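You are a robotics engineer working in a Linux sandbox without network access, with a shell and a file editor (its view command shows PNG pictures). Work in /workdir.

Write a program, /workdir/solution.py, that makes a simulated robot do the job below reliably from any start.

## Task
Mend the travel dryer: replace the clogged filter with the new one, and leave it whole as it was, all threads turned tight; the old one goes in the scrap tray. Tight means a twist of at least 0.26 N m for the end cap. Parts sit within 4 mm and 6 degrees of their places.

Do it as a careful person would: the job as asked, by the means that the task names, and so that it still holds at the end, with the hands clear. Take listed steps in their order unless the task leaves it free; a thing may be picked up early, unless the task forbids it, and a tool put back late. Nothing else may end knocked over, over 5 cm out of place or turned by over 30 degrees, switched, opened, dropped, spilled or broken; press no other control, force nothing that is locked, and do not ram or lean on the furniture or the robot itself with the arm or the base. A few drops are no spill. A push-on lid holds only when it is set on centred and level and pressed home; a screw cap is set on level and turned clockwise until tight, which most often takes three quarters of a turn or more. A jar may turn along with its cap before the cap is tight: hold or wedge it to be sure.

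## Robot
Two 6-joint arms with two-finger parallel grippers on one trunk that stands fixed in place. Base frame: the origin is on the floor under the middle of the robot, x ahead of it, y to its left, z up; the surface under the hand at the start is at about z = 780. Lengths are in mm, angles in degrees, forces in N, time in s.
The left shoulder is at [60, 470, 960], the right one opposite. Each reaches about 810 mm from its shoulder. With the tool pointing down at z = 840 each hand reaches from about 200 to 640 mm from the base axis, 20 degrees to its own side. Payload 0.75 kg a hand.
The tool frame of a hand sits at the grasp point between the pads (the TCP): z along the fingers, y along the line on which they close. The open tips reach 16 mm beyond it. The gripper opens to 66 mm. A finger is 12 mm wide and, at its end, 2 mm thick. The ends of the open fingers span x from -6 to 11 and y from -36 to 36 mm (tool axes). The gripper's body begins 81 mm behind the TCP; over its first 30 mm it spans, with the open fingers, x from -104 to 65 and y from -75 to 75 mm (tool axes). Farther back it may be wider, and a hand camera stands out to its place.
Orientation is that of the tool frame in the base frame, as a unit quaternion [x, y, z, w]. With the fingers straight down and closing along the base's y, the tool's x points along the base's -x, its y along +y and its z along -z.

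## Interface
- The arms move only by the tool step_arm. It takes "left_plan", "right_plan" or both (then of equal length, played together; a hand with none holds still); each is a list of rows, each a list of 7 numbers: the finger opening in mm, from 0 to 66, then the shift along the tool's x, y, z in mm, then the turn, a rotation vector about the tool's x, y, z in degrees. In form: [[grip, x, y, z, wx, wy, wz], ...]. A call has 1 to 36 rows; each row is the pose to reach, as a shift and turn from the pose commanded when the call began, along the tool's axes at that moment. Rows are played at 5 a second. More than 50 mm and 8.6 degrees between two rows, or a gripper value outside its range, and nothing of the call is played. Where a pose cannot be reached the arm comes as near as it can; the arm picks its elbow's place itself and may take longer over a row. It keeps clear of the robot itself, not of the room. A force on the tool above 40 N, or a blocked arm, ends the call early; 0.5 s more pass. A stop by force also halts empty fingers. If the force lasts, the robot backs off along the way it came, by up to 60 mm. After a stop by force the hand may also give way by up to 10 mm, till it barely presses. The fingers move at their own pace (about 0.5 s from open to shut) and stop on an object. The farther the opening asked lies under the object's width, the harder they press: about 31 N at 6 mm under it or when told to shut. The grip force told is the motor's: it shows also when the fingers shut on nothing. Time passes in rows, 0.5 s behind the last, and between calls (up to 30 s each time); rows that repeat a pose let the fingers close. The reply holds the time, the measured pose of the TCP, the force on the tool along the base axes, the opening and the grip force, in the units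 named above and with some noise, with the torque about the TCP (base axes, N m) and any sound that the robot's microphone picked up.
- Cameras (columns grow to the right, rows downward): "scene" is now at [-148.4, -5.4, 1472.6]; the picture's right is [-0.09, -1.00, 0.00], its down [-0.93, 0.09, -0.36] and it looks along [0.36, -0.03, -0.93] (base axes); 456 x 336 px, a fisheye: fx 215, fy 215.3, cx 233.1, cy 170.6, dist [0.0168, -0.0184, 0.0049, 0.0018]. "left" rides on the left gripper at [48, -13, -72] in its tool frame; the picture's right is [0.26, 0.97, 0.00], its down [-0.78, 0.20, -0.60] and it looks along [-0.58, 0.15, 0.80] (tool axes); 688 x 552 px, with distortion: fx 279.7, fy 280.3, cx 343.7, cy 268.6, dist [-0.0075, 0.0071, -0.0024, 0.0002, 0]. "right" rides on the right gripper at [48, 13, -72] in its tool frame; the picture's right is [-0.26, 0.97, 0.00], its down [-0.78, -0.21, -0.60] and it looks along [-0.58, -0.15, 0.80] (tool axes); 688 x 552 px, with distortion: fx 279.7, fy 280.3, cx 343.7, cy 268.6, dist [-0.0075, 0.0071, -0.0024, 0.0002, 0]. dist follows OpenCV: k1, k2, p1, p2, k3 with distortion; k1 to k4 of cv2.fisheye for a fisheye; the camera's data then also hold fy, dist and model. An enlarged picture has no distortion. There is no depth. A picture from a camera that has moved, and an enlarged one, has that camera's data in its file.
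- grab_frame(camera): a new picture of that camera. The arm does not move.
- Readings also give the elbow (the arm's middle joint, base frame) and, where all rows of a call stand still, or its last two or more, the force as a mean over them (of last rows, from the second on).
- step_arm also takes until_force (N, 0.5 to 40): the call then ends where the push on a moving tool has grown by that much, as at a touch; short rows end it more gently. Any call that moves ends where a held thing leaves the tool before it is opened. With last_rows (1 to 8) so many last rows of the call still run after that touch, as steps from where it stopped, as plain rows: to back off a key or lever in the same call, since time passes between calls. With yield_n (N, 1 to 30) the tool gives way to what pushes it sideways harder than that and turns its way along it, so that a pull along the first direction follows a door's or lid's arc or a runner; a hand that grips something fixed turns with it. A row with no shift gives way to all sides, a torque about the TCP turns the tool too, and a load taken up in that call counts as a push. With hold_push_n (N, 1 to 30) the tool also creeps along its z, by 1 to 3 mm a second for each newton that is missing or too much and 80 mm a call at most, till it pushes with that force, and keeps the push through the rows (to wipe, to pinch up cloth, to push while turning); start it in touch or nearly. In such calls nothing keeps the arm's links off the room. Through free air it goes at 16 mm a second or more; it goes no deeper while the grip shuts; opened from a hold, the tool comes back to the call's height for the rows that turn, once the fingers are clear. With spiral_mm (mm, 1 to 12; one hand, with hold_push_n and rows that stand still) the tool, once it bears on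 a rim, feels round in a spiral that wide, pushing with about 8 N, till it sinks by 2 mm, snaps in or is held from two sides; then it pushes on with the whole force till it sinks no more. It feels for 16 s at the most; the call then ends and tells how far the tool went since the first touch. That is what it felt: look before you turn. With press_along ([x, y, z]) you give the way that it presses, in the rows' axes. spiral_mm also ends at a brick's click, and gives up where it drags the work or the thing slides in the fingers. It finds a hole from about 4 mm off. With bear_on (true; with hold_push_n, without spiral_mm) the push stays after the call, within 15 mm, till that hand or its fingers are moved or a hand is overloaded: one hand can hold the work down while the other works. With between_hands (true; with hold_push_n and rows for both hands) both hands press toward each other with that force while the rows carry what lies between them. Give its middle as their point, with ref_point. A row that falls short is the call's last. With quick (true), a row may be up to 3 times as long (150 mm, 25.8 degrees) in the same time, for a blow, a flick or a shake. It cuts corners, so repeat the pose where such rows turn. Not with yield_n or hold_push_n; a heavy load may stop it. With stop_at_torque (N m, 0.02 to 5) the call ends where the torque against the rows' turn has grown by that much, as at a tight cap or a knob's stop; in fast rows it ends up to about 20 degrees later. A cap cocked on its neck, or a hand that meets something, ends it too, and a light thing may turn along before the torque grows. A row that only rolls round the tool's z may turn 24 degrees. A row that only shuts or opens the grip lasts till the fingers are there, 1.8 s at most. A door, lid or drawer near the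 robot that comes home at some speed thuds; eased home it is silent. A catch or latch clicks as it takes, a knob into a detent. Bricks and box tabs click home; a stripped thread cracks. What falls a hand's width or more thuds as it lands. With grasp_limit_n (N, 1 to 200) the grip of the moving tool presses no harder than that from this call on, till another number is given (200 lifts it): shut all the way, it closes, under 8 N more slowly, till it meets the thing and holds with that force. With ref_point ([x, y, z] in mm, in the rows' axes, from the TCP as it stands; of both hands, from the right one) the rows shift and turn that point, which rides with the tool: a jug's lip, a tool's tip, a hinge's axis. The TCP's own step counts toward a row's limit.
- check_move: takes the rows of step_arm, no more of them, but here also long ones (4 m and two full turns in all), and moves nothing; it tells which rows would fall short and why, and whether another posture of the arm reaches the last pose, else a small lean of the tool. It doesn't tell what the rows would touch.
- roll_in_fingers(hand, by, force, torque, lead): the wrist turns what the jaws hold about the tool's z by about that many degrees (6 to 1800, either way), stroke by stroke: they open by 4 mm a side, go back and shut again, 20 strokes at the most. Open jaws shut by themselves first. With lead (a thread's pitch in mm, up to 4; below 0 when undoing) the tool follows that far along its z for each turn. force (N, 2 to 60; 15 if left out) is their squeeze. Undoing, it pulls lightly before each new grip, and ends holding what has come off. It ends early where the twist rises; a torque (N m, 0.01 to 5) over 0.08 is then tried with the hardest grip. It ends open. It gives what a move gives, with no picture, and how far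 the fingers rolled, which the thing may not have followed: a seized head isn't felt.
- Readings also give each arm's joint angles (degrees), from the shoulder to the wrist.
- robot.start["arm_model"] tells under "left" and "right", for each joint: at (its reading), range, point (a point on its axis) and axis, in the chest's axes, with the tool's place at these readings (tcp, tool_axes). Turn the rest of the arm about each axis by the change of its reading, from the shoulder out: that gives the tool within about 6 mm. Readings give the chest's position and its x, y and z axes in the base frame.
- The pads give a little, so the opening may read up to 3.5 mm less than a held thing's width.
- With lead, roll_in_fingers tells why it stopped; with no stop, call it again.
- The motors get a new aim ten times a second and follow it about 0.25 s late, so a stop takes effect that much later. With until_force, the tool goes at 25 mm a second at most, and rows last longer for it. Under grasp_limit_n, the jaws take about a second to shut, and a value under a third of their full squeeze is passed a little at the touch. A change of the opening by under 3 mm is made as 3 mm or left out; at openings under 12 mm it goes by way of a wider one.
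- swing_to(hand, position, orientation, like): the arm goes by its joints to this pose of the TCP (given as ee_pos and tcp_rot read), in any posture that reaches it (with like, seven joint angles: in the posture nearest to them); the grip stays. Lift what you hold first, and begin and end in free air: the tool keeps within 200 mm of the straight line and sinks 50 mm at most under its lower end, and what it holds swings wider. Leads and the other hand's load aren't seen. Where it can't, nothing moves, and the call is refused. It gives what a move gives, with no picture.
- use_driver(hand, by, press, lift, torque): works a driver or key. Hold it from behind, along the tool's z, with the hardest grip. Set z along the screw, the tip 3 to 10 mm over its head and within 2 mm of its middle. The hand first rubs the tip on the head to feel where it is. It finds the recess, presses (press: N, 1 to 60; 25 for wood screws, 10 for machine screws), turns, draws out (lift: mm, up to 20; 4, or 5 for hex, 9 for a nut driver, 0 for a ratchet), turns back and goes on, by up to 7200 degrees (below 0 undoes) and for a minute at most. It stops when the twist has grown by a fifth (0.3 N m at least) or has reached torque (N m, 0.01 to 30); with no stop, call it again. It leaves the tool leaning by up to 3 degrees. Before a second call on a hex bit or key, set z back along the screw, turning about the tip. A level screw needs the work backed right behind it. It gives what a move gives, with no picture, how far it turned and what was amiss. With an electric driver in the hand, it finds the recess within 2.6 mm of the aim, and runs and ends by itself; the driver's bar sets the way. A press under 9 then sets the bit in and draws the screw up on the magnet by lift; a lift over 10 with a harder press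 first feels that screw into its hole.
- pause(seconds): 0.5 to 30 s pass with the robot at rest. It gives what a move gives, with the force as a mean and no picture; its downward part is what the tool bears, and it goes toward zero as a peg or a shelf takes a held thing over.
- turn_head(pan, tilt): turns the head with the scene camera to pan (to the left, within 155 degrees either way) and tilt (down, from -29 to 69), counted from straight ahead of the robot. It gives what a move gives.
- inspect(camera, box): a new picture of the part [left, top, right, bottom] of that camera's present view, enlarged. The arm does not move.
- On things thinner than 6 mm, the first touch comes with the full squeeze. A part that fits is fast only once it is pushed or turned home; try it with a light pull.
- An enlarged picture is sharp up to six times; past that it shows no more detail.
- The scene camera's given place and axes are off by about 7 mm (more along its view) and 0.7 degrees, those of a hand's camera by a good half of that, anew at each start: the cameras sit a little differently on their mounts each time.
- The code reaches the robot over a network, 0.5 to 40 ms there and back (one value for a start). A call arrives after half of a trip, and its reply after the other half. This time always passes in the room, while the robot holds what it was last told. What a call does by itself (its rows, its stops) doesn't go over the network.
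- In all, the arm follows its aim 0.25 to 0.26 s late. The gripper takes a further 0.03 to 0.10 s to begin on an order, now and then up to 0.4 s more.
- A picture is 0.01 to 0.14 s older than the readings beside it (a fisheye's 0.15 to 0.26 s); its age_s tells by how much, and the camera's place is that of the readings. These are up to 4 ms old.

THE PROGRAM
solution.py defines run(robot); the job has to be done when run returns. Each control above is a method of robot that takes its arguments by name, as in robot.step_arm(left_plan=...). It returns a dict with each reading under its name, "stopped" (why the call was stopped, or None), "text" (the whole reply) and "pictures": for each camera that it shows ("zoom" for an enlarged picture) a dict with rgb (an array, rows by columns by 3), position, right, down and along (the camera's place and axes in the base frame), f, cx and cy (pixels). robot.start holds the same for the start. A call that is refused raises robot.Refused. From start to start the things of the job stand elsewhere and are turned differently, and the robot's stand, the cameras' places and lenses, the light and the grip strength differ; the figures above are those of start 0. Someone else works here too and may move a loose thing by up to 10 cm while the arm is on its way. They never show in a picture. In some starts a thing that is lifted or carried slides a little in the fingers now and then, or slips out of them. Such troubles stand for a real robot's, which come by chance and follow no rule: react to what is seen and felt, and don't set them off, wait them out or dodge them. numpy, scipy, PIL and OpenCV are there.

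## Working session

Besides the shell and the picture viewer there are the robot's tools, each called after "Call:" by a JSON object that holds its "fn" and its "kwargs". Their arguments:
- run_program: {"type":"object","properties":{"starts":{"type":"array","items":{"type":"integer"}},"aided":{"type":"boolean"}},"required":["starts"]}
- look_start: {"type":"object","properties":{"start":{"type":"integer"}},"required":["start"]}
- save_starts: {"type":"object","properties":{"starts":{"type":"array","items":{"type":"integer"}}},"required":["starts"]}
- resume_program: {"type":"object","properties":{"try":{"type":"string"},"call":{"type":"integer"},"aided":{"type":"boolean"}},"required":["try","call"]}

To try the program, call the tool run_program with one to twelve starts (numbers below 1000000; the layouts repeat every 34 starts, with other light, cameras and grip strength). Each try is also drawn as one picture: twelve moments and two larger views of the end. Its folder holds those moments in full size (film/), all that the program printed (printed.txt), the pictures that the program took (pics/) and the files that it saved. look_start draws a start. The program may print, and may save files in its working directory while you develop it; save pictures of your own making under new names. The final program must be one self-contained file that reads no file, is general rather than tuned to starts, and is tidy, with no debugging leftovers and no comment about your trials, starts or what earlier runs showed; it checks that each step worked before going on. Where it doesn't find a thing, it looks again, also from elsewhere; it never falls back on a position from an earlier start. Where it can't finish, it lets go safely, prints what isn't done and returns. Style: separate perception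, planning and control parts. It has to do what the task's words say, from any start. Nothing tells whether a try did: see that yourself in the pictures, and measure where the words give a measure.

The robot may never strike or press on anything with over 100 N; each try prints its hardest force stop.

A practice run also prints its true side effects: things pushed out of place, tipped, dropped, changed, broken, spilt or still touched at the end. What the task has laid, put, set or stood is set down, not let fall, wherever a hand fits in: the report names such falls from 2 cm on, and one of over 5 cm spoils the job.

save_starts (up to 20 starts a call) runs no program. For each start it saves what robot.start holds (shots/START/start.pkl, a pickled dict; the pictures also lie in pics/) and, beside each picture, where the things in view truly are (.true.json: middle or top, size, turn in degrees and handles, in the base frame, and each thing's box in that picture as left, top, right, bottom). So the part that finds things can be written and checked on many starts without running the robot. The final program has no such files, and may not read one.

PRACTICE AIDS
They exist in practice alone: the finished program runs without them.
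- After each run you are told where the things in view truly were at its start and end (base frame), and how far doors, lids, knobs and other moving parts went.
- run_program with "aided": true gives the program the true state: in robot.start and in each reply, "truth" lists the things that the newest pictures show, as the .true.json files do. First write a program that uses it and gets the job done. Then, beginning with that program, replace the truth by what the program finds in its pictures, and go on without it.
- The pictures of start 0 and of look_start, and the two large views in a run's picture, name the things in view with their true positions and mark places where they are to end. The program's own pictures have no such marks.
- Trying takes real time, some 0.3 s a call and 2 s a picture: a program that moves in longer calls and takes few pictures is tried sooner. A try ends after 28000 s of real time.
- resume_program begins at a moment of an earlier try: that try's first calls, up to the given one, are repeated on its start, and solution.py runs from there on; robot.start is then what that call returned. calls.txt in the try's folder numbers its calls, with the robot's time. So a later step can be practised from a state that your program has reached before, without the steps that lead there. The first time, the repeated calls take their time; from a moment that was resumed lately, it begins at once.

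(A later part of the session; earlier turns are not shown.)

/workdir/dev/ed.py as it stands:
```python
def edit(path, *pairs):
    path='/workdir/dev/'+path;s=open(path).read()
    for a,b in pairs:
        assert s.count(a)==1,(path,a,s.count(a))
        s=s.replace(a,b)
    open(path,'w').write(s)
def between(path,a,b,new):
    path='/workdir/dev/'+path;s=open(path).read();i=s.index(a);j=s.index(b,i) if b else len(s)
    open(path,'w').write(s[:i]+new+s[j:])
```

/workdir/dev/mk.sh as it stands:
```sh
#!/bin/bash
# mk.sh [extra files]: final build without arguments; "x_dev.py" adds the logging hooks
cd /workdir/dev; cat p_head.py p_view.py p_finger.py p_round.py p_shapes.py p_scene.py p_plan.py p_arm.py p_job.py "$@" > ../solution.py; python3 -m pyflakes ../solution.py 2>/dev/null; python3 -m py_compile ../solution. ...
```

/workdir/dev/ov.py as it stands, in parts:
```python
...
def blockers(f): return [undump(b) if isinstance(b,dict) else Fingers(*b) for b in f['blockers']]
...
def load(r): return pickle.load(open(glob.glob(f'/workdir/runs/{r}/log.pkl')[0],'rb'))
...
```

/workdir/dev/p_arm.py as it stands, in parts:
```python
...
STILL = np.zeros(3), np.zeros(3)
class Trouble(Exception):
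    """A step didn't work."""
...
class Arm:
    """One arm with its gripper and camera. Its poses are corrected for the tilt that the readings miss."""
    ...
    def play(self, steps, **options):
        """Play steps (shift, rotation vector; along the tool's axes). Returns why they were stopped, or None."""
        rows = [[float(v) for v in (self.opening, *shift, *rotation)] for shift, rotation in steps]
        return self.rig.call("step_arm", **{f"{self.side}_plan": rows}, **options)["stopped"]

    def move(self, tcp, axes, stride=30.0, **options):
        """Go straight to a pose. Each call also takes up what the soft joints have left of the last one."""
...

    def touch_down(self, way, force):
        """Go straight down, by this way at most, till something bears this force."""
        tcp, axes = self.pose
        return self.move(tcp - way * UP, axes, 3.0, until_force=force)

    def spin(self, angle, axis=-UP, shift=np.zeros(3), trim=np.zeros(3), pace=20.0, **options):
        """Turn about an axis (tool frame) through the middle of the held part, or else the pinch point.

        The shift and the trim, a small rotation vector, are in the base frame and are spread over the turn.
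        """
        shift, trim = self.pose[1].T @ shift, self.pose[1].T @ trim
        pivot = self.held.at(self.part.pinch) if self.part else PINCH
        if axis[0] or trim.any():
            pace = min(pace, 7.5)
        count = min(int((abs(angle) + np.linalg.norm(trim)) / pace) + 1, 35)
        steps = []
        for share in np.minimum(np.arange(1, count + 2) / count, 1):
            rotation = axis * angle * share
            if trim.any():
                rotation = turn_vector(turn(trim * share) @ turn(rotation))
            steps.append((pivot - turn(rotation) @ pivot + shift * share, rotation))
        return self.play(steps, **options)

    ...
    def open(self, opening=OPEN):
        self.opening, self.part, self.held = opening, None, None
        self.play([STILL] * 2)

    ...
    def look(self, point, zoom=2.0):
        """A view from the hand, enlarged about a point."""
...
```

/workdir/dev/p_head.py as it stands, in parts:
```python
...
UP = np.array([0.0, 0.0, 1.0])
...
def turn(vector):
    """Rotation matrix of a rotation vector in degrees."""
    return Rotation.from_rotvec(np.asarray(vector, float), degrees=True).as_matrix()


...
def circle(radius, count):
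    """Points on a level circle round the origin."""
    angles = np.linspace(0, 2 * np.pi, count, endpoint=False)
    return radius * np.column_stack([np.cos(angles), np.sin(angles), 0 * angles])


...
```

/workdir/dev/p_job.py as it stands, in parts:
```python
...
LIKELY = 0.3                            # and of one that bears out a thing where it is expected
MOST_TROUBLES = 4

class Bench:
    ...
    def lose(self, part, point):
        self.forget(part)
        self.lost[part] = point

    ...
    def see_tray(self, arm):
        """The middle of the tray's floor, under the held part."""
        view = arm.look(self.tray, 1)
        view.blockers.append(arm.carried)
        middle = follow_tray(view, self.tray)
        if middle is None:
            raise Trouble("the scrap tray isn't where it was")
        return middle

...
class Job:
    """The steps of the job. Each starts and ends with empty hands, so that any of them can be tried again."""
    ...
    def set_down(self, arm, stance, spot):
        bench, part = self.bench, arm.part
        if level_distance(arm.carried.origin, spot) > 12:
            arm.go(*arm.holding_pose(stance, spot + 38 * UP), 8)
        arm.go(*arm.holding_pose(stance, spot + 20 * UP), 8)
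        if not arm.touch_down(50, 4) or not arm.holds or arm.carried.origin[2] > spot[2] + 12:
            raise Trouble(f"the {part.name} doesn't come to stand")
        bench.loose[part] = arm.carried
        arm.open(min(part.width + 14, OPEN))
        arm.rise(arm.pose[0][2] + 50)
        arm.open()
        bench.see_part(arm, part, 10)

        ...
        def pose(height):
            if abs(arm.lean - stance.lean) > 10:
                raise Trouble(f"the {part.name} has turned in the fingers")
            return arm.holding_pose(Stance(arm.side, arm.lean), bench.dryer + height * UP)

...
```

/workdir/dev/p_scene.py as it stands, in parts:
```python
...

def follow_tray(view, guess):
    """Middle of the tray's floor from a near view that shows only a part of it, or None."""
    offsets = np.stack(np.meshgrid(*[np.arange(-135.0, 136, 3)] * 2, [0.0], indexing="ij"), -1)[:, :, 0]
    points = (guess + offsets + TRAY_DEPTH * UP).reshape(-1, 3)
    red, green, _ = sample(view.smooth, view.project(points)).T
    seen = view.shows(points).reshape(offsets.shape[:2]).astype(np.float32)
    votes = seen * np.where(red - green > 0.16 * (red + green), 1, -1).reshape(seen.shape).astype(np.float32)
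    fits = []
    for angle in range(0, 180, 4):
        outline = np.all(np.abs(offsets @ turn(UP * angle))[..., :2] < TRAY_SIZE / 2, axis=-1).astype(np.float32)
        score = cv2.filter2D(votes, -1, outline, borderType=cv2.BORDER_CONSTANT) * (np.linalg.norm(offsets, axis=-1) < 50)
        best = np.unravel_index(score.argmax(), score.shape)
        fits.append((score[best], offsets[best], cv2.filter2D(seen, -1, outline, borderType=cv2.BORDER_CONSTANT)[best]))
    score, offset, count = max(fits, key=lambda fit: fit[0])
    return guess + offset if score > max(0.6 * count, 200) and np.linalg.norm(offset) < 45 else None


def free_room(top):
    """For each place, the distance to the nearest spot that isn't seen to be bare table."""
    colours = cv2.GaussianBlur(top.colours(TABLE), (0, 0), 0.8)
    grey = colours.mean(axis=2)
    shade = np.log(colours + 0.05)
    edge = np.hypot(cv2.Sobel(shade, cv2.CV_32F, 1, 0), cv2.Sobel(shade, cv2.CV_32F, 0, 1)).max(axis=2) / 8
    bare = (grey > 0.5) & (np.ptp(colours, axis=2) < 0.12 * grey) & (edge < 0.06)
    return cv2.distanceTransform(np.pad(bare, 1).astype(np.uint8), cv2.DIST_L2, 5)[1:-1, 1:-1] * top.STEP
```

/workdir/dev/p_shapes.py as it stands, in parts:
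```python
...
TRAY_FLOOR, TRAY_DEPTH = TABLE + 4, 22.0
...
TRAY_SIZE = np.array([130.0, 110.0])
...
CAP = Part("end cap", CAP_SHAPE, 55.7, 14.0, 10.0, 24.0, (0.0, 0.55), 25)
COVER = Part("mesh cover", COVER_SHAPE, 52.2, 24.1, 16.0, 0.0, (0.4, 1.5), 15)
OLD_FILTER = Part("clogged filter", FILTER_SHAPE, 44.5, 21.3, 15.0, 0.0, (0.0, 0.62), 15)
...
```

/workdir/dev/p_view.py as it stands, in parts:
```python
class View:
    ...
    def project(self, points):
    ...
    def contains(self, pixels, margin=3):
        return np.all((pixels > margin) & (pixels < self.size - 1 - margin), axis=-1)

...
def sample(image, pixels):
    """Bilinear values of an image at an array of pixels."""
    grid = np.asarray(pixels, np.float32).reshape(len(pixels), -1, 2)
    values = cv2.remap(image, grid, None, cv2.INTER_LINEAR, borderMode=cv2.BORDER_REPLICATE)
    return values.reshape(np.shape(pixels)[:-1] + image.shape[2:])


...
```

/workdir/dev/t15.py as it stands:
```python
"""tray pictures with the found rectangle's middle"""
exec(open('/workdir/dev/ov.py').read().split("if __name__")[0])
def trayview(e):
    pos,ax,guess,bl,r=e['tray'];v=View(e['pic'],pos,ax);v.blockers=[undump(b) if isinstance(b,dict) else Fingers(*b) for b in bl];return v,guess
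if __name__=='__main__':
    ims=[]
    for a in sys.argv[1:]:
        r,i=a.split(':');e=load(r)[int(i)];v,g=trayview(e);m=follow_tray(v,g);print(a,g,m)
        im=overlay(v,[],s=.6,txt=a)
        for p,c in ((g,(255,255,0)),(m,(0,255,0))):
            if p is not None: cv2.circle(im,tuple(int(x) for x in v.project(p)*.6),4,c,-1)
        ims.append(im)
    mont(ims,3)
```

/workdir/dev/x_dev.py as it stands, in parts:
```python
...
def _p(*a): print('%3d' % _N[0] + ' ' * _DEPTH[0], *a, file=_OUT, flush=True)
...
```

```bash
cd /workdir; cut -c1-200 runs/035_start31/dev.txt; python3 dev/ov.py 035_start31 1.3 2 0 2 4 3
```

```text
  0 start [ 341.8 -184.7  803.5] [('clogg', [347.0, -176.0, 795.0]), ('scrap', [351.0, -179.0, 793.0])]
  4 open [ 341.5 -186.   802.7] [('clogg', [346.0, -174.0, 795.0]), ('scrap', [349.0, -174.0, 793.0])]
  6 up [ 340.7 -187.2  811.5] [('clogg', [345.0, -174.0, 795.0]), ('scrap', [349.0, -174.0, 793.0])]
  7 up [ 340.4 -187.8  823.7] [('clogg', [345.0, -174.0, 795.0]), ('scrap', [349.0, -174.0, 793.0])]
  8 up [ 339.7 -188.3  834.2] [('clogg', [345.0, -174.0, 795.0]), ('scrap', [349.0, -174.0, 793.0])]
  9 up [ 338.4 -189.5  844.3] [('clogg', [345.0, -174.0, 795.0]), ('scrap', [349.0, -174.0, 793.0])]Traceback (most recent call last):
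  File "/workdir/dev/ov.py", line 20, in <module>
    ims.append(draw(L[int(a)],float(sys.argv[2]),a))
                    ~^^^^^^^^
IndexError: list index out of range
```

View /tmp/v.png

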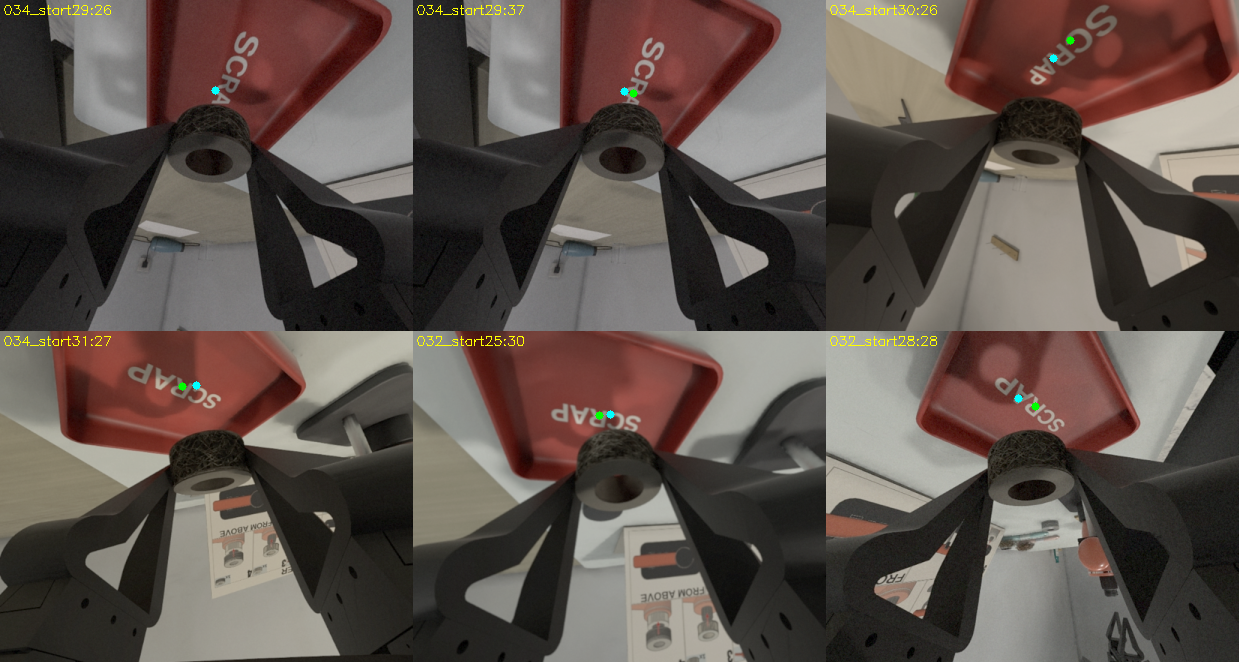

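```bash
cd /workdir/dev; python3 - <<'E'
exec(open('/workdir/dev/ed.py').read())
between('p_scene.py','def follow_tray(','def free_room(','''def follow_tray(view, guess):
    """Middle of the tray's floor from a near view that shows only a part of it, or None."""
    offsets = np.stack(np.meshgrid(*[np.arange(-135.0, 136, 3)] * 2, [0.0], indexing="ij"), -1)[:, :, 0]
    pixels = view.project(guess + offsets + TRAY_DEPTH * UP)
    red, green, _ = np.moveaxis(sample(view.smooth, pixels), -1, 0)
    painted = view.contains(pixels) & (red - green > 0.16 * (red + green))
    if not painted.any():
        return None
    table = view.contains(pixels) & ~painted & (green > 0.6 * np.median(red[painted]))
    outlines = [np.all(np.abs(offsets @ turn(UP * angle))[..., :2] < TRAY_SIZE / 2, axis=-1) for angle in range(0, 180, 4)]
    score = np.max([cv2.filter2D(1.0 * painted - table, -1, 1.0 * outline, borderType=cv2.BORDER_CONSTANT)
                    for outline in outlines], axis=0) / outlines[0].sum()
    offset = offsets.reshape(-1, 3)[np.argmax(score * (np.linalg.norm(offsets, axis=-1) < 60))]
    return guess + offset if np.linalg.norm(offset) < 50 and score.max() > 0.3 else None


''')
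edit('p_job.py',('''        view = arm.look(self.tray, 1)
        view.blockers.append(arm.carried)
        middle = follow_tray(view, self.tray)
''','''        middle = follow_tray(arm.look(self.tray, 1), self.tray)
'''),("part.width + 14","part.width + 10"))
between('p_arm.py','    def touch_down(','    def spin(','''    def touch_down(self, way, force):
        """Go straight down, by this way at most, till something bears this force. Returns whether something does."""
        tcp, axes = self.pose
        for _ in range(4):
            before = self.pose[0][2]
            if not self.move(tcp - way * UP, axes, 3.0, until_force=force):
                return False
            # The joints' friction can stop the move as well, so it counts only once the hand gets no further.
            if before - self.pose[0][2] < 2.5 or not self.holds:
                break
        return True

''')
s=open('p_scene.py').read().replace("    return guess + offset if","    print(score.max().round(2),end=' ');return guess + offset if");open('/tmp/ps.py','w').write(s)
E
python3 - <<'E'
exec(open('/workdir/dev/t15.py').read().split("if __name__=='__main__':\n    ims")[0]);exec(open('/tmp/ps.py').read())
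import glob
for d in sorted(glob.glob('/workdir/runs/03[24]_*')):
    for e in load(d.split('/')[-1]):
        if 'tray' in e:
            v,g=trayview(e);m=follow_tray(v,g);old=e['tray'][-1];print(d[-11:],m-g,None if old is None else old-g,end=' | shifted: ')
            print([follow_tray(v,m+o) is not None for o in ([35,0,0],[0,-35,0],[70,0,0],[0,-90,0])])
E
```

```text
0.6 032_start25 [ 0. -9.  0.] [ 0. -9.  0.] | shifted: 0.6 0.61 0.6 0.51 [True, True, False, False]
0.55 032_start26 [-3.  0.  0.] [-3.  0.  0.] | shifted: 0.55 0.55 0.54 0.52 [True, True, False, False]
0.46 032_start27 [0. 0. 0.] [0. 0. 0.] | shifted: 0.47 0.48 0.45 0.37 [True, True, False, False]
0.51 032_start28 [-9. 12.  0.] [-9. 12.  0.] | shifted: 0.51 0.51 0.51 0.52 [True, True, False, False]
0.58 034_start25 [ 0. -9.  0.] [ 0. -9.  0.] | shifted: 0.6 0.6 0.6 0.51 [True, True, False, False]
0.46 034_start29 [6. 3. 0.] None | shifted: 0.45 0.45 0.46 0.37 [True, True, False, False]
0.48 034_start29 [6. 3. 0.] [6. 3. 0.] | shifted: 0.48 0.47 0.47 0.36 [True, True, False, False]
0.63 034_start30 [ 6. -9.  0.] [-3. 15.  0.] | shifted: 0.63 0.62 0.63 0.53 [True, True, False, False]
0.62 034_start30 [ 0. 12.  0.] [ 0. 12.  0.] | shifted: 0.62 0.6 0.62 0.59 [True, True, False, False]
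0.61 034_start31 [ -3. -12.   0.] [ 0. -9.  0.] | shifted: 0.6 0.62 0.6 0.55 [True, True, False, False]
0.58 034_start32 [-3.  0.  0.] [-3.  0.  0.] | shifted: 0.58 0.58 0.58 0.5 [True, True, False, False]
0.46 034_start33 [ 0. -3.  0.] [ 3. -3.  0.] | shifted: 0.47 0.46 0.47 0.38 [True, True, False, False]
```

```bash
cd /workdir/dev; python3 - <<'E'
exec(open('/workdir/dev/ed.py').read())
edit('p_scene.py',('''    outlines = [np.all(np.abs(offsets @ turn(UP * angle))[..., :2] < TRAY_SIZE / 2, axis=-1) for angle in range(0, 180, 4)]
    score = np.max([cv2.filter2D(1.0 * painted - table, -1, 1.0 * outline, borderType=cv2.BORDER_CONSTANT)
                    for outline in outlines], axis=0) / outlines[0].sum()
''','''    squares = [np.abs(offsets @ turn(UP * angle)).max(axis=-1) < TRAY_SIZE.mean() / 2 for angle in range(0, 90, 3)]
    score = np.max([cv2.filter2D(1.0 * painted - table, -1, 1.0 * square, borderType=cv2.BORDER_CONSTANT)
                    for square in squares], axis=0) / squares[0].sum()
    score = cv2.GaussianBlur(score, (0, 0), 1.5)
'''),("score.max() > 0.3","score.max() > 0.25"))
E
python3 - <<'E'
exec(open('/workdir/dev/t15.py').read().split("if __name__=='__main__':\n    ims")[0])
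import glob,re
for d in sorted(glob.glob('/workdir/runs/03[24]_*')):
    for e in load(d.split('/')[-1]):
        if 'tray' in e:
            v,g=trayview(e);m=follow_tray(v,g);held=e['tray'][3][1]['origin'];T=e['truth']
            true=held[:2]+np.array(T['scrap tray']['centre'][:2])-T['clogged filter']['centre'][:2]
            print(d[-11:],'err',(m[:2]-true).round(0),'head',(g[:2]-true).round(0))
E
./mk.sh x_dev.py
```

```text
032_start25 err [ 1. -3.] head [-2.  9.]
032_start26 err [ 0. -0.] head [ 3. -0.]
032_start27 err [-3.  0.] head [-3. -3.]
032_start28 err [-3. -4.] head [  6. -13.]
034_start25 err [-0. -2.] head [-3. 10.]
034_start29 err [-12.  23.] head [-6. -7.]
034_start29 err [-1. -0.] head [-7. -6.]
034_start30 err [-4.  4.] head [-4. -2.]
034_start30 err [-5.  5.] head [-5. -1.]
034_start31 err [-6.  0.] head [-3.  9.]
034_start32 err [0. 1.] head [3. 1.]
034_start33 err [-3.  2.] head [-3.  2.]
```

```bash
cd /workdir/dev; python3 - <<'E'
exec(open('/workdir/dev/t15.py').read().split("if __name__=='__main__':\n    ims")[0])
ims=[]
for r,i in (('034_start29',26),('034_start29',37),('034_start30',26),('034_start31',27)):
    view,guess=trayview(load(r)[i])
    offsets = np.stack(np.meshgrid(*[np.arange(-135.0, 136, 3)] * 2, [0.0], indexing="ij"), -1)[:, :, 0]
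    pixels = view.project(guess + offsets + TRAY_DEPTH * UP)
    c=sample(view.smooth, pixels);red, green, _ = np.moveaxis(c, -1, 0)
    painted = view.contains(pixels) & (red - green > 0.16 * (red + green))
    table = view.contains(pixels) & ~painted & (green > 0.6 * np.median(red[painted]))
    im=np.zeros(c.shape,np.uint8);im[painted]=(255,0,0);im[table]=(255,255,255)
    ims.append(cv2.resize(np.vstack([np.clip(c*view.contains(pixels)[...,None],0,255).astype(np.uint8),im]),None,fx=3,fy=3,interpolation=cv2.INTER_NEAREST))
cv2.imwrite('/tmp/v.png',np.hstack(ims)[...,::-1])
E
```

```text
(no output)
```

View /tmp/v.png

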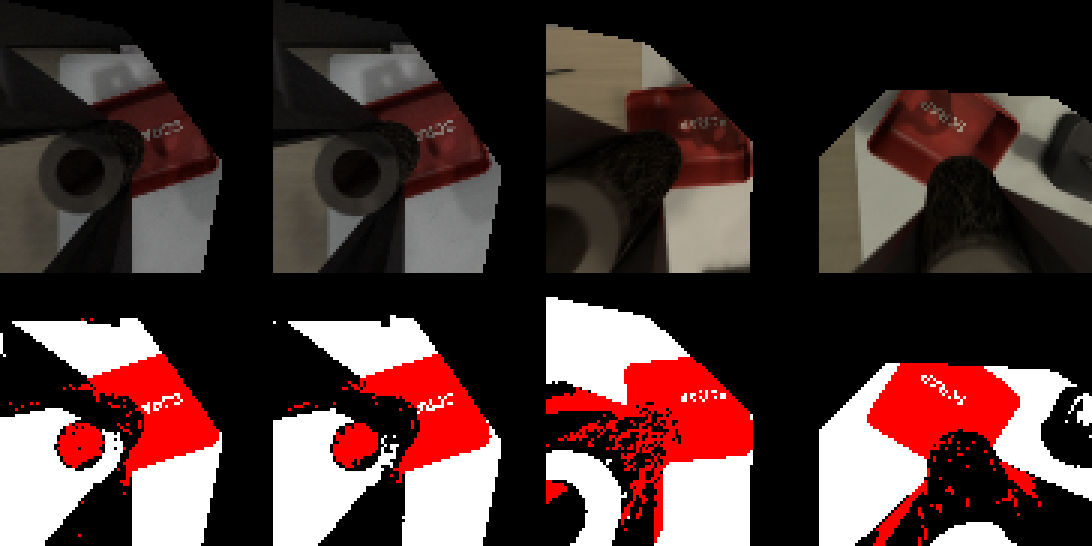

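```bash
cd /workdir/dev; python3 - <<'E'
exec(open('/workdir/dev/ed.py').read())
edit('p_scene.py',("(red - green > 0.16 * (red + green))\n    if not","(red - green > 0.16 * (red + green) + 10)\n    if not"),
('''    score = cv2.GaussianBlur(score, (0, 0), 1.5)
    offset = offsets.reshape(-1, 3)[np.argmax(score * (np.linalg.norm(offsets, axis=-1) < 60))]
    return guess + offset if np.linalg.norm(offset) < 50 and score.max() > 0.25 else None
''','''    score = cv2.GaussianBlur(score, (0, 0), 2) - 0.0008 * np.linalg.norm(offsets, axis=-1)
    offset = offsets.reshape(-1, 3)[score.argmax()]
    return guess + offset if np.linalg.norm(offset) < 45 and score.max() > 0.2 else None
'''))
E
python3 - <<'E'
exec(open('/workdir/dev/t15.py').read().split("if __name__=='__main__':\n    ims")[0])
import glob,re
for d in sorted(glob.glob('/workdir/runs/03[24]_*')):
    for e in load(d.split('/')[-1]):
        if 'tray' in e:
            v,g=trayview(e);m=follow_tray(v,g);held=e['tray'][3][1]['origin'];T=e['truth']
            true=np.r_[held[:2]+np.array(T['scrap tray']['centre'][:2])-T['clogged filter']['centre'][:2],784]
            f=lambda o:(lambda m:None if m is None else int(np.linalg.norm(m-true)))(follow_tray(v,true+o))
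            print(d[-11:],'err',(m-true)[:2].round(0),[f(o) for o in circle(25,6)],[f(o) for o in circle(75,4)])
E
./mk.sh x_dev.py
```

```text
032_start25 err [-5.  0.] [3, 3, 6, 7, 6, 4] [None, None, None, None]
032_start26 err [-3. -3.] [3, 3, 4, 5, 5, 4] [None, None, None, None]
032_start27 err [-3.  0.] [3, 7, 23, 5, 4, 3] [None, 39, None, None]
032_start28 err [-3. -4.] [3, 3, 4, 5, 7, 4] [None, None, None, None]
034_start25 err [-3. -2.] [2, 3, 6, 7, 3, 2] [None, None, None, None]
034_start29 err [-6.  5.] [7, 27, 25, 24, 8, 7] [None, None, None, None]
034_start29 err [-4.  3.] [7, 24, 25, 15, 8, 7] [None, None, None, None]
034_start30 err [-7.  7.] [12, 15, 22, 15, 12, 11] [None, None, None, None]
034_start30 err [-8.  8.] [12, 15, 22, 15, 12, 11] [None, None, None, None]
034_start31 err [-9.  0.] [8, 8, 9, 10, 9, 8] [None, None, None, None]
034_start32 err [0. 4.] [3, 3, 7, 3, 2, 2] [None, None, None, None]
034_start33 err [-3.  5.] [7, 11, 25, 9, 8, 7] [None, 36, None, None]
```

```bash
cd /workdir/dev; sed -i 's/^MOST_TROUBLES = 4/MOST_TROUBLES = 12/' p_job.py; cat > y13.py <<'E'
_done = set()
def _once(k):
    if k in _done: return False
    _done.add(k); _p('INJECT', k); return True
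def _slip(arm):
    arm.opening = 66.0; arm.play([STILL] * 3); tcp, axes = arm.pose
    arm.move(tcp + 30 * UP, axes); arm.opening = 0.0; arm.play([STILL] * 3)
_park = Job.park
def park(self, arm):
    part = arm.part; _park(self, arm)
    if part in (CAP, COVER) and _once('lose' + part.name):
        self.bench.lose(part, self.bench.loose[part].origin + [50, -60, 0]); raise Trouble('injected loss')
Job.park = park
_ov = Job.overviews
def overviews(self, near=None):
    g = _ov(self, near)
    if near is not None and _once('no head'): next(g)
    return g
Job.overviews = overviews
_td = Arm.touch_down
def touch_down(self, way, force):
    if self.part is OLD_FILTER and _once('tray'): _slip(self); raise Trouble('injected slip')
    return _td(self, way, force)
Arm.touch_down = touch_down
_lower = Arm.lower
def lower(self, tcp, axes, tol):
    if self.part and _once('drop' + self.part.name):
        _lower(self, tcp + ([3.5, 2, 2] if self.part is CAP else [2.5, 1.5, 3]), axes, tol); _slip(self); raise Trouble('injected slip')
    return _lower(self, tcp, axes, tol)
Arm.lower = lower
E
./mk.sh x_dev.py y13.py
```

```text
(no output)
```

Call:
{"fn": "run_program", "kwargs": {"starts": [11,17,4], "aided": true}}

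```text
start 11: the program ran to its end; ended at 1878 s after 1177 calls; force stops 0; side effects: mint brush was pushed out of place; picture: runs/036_start11/film.png
truly, at the start (base frame, mm): dryer stand middle [336.0, -66.0, 838.0], turned -97.0 degrees; cordless travel dryer middle [333.0, -87.0, 872.0], turned -97.0 degrees; new filter middle [306.0, 132.0, 799.0], turned -105.0 degrees; mesh cover middle [340.0, -27.0, 932.0], turned -97.0 degrees; end cap middle [340.0, -27.0, 952.0], turned -97.0 degrees; scrap tray top [320.0, -295.0, 784.0], turned -91.0 degrees; filter board middle [306.0, 132.0, 784.0], turned -105.0 degrees; scrap tray middle [320.0, -295.0, 793.0], turned -91.0 degrees; dryer leaflet middle [633.0, -95.0, 913.0], turned -73.0 degrees
truly, at the end (base frame, mm): dryer stand middle [336.0, -66.0, 838.0], turned -97.0 degrees; cordless travel dryer middle [334.0, -87.0, 872.0], turned -96.0 degrees; new filter middle [364.0, -17.0, 942.0], turned -51.0 degrees; mesh cover middle [496.0, -183.0, 792.0], turned -121.0 degrees; end cap middle [482.0, -280.0, 788.0], turned -130.0 degrees; clogged filter middle [315.0, -300.0, 795.0], turned -122.0 degrees; scrap tray top [320.0, -295.0, 784.0], turned -91.0 degrees; scrap tray middle [320.0, -295.0, 793.0], turned -91.0 degrees; filter board middle [306.0, 132.0, 784.0], turned -105.0 degrees; hairbrush middle [563.0, 386.0, 796.0], turned 9.0 degrees; hairbrush middle [563.0, 297.0, 796.0], turned -30.0 degrees; hair clump middle [635.0, 398.0, 816.0]; tail comb middle [245.0, -670.0, 759.0], turned -82.0 degrees; hair clump middle [626.0, 259.0, 814.0]
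Trouble: injected loss.
Trouble: injected loss.
Trouble: injected slip.
Trouble: injected slip.
Trouble: the left arm was stopped: stopped in row 3 (left hand): the held thing left the tool; the commanded pose is now the measured one.
Trouble: the new filter isn't found.
Trouble: the new filter isn't found.
Trouble: the new filter isn't found.
Trouble: the new filter isn't found.
Trouble: the new filter isn't found.
Trouble: the new filter isn't found.
Trouble: the new filter isn't found.
Not done: the new filter isn't fitted; the mesh cover isn't fitted; the end cap isn't fitted; the end cap isn't tight.

start 17: the program ran to its end; ended at 1451 s after 893 calls; force stops 0; side effects: none; picture: runs/036_start17/film.png
truly, at the start (base frame, mm): dryer stand middle [315.0, 21.0, 838.0], turned -96.0 degrees; cordless travel dryer middle [313.0, 0.0, 872.0], turned -96.0 degrees; new filter middle [337.0, 229.0, 799.0], turned -62.0 degrees; mesh cover middle [319.0, 61.0, 932.0], turned -96.0 degrees; end cap middle [319.0, 61.0, 952.0], turned -96.0 degrees; scrap tray top [311.0, -206.0, 784.0], turned -82.0 degrees; filter board middle [337.0, 229.0, 784.0], turned -62.0 degrees; scrap tray middle [311.0, -206.0, 793.0], turned -82.0 degrees; dryer leaflet middle [640.0, 12.0, 913.0], turned -85.0 degrees; hairbrush middle [574.0, 340.0, 796.0], turned 1.0 degrees
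truly, at the end (base frame, mm): dryer stand middle [315.0, 21.0, 838.0], turned -96.0 degrees; cordless travel dryer middle [313.0, 0.0, 872.0], turned -96.0 degrees; new filter middle [319.0, 59.0, 931.0], turned -78.0 degrees; mesh cover middle [312.0, 75.0, 945.0], turned -134.0 degrees; end cap middle [284.0, 348.0, 788.0], turned -69.0 degrees; clogged filter middle [296.0, -208.0, 795.0], turned -142.0 degrees; scrap tray top [311.0, -206.0, 784.0], turned -82.0 degrees; filter board middle [337.0, 229.0, 784.0], turned -62.0 degrees; scrap tray middle [311.0, -206.0, 793.0], turned -82.0 degrees; tail comb middle [245.0, -570.0, 759.0], turned -82.0 degrees; hairbrush middle [574.0, 340.0, 796.0], turned 1.0 degrees; hairbrush middle [551.0, 531.0, 796.0], turned 8.0 degrees; hair clump middle [623.0, 541.0, 816.0]; hair clump middle [646.0, 342.0, 814.0]
truly, parts that move: sideboard top drawer slides from 0 (shut) to 400 (open) mm: 0 at the start, 0 to 0 on the way, 0 at the end
Trouble: injected loss.
Trouble: injected loss.
Trouble: injected slip.
Trouble: injected slip.
Trouble: injected slip.
Trouble: the mesh cover isn't found.
Trouble: the new filter isn't on the dryer.
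Trouble: the new filter isn't found.
Trouble: the fingers don't get round the new filter.
Trouble: the fingers don't get round the new filter.
Trouble: the fingers don't get round the new filter.
Trouble: the fingers don't get round the new filter.
Not done: the new filter isn't fitted; the mesh cover isn't fitted; the end cap isn't fitted; the end cap isn't tight.

start 4: the program ran to its end; ended at 694 s after 525 calls; force stops 0; side effects: none; picture: runs/036_start4/film.png
truly, at the start (base frame, mm): dryer stand middle [379.0, -30.0, 838.0], turned -82.0 degrees; cordless travel dryer middle [382.0, -50.0, 872.0], turned -82.0 degrees; new filter middle [369.0, 134.0, 799.0], turned -86.0 degrees; mesh cover middle [374.0, 10.0, 932.0], turned -82.0 degrees; end cap middle [374.0, 10.0, 952.0], turned -82.0 degrees; scrap tray top [387.0, -311.0, 784.0], turned -93.0 degrees; filter board middle [369.0, 134.0, 784.0], turned -86.0 degrees; scrap tray middle [387.0, -311.0, 793.0], turned -93.0 degrees; dryer leaflet middle [674.0, -112.0, 913.0], turned -93.0 degrees
truly, at the end (base frame, mm): dryer stand middle [379.0, -30.0, 838.0], turned -82.0 degrees; cordless travel dryer middle [382.0, -50.0, 872.0], turned -82.0 degrees; new filter middle [374.0, 11.0, 931.0], turned -132.0 degrees; mesh cover middle [377.0, 16.0, 944.0], turned -86.0 degrees; end cap middle [321.0, 268.0, 788.0], turned -10.0 degrees; clogged filter middle [378.0, -319.0, 795.0], turned -115.0 degrees; scrap tray top [387.0, -311.0, 784.0], turned -93.0 degrees; scrap tray middle [387.0, -311.0, 793.0], turned -93.0 degrees; filter board middle [369.0, 134.0, 784.0], turned -86.0 degrees; tail comb middle [295.0, -670.0, 759.0], turned -82.0 degrees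; hairbrush middle [613.0, 386.0, 796.0], turned 9.0 degrees
truly, parts that move: sideboard top drawer slides from 0 (shut) to 400 (open) mm: 0 at the start, 0 to 0 on the way, 0 at the end; sideboard right door turns from 0 (shut) to 88 (open) degrees: 0 at the start, 0 to 0 on the way, 0 at the end
Trouble: injected loss.
Trouble: injected loss.
Trouble: injected slip.
Trouble: injected slip.
Trouble: injected slip.
Trouble: the fingers missed the mesh cover.
Trouble: the fingers missed the mesh cover.
Trouble: the fingers missed the mesh cover.
Trouble: the fingers missed the mesh cover.
Trouble: the fingers missed the mesh cover.
Trouble: the fingers missed the mesh cover.
Trouble: the fingers missed the mesh cover.
Not done: the mesh cover isn't fitted; the end cap isn't fitted; the end cap isn't tight.
```

```bash
cd /workdir && ls && ls dev && wc -l dev/p_*.py
```

```text
__pycache__
dev
pics
runs
shots
solution.py
start0
tab.py
base.py
crop.py
ed.py
fing.pkl
fing0.py
fing1.py
lg.py
mk.sh
mkx.sh
mont.py
old_job1.py
old_job3.py
old_job4.py
old_round.py
ov.py
p_arm.py
p_finger.py
p_head.py
p_job.py
p_plan.py
p_round.py
p_scene.py
p_shapes.py
p_view.py
sh.sh
sum.py
t1.py
t10.py
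t11.py
t12.py
t13.py
t14.py
t15.py
t2.py
t3.py
t4.py
t5.py
t6.py
t7.py
t8.py
t9.py
tl.py
truth.py
x1.py
x2.py
x3.py
x4.py
x5.py
x6.py
x7.py
x_base.py
x_dev.py
y1.py
y10.py
y11.py
y12.py
y13.py
y2.py
y3.py
y4.py
y5.py
y6.py
y7.py
y8.py
y9.py
  249 dev/p_arm.py
   66 dev/p_finger.py
   48 dev/p_head.py
  550 dev/p_job.py
  157 dev/p_plan.py
  161 dev/p_round.py
  139 dev/p_scene.py
  105 dev/p_shapes.py
  119 dev/p_view.py
 1594 total
```

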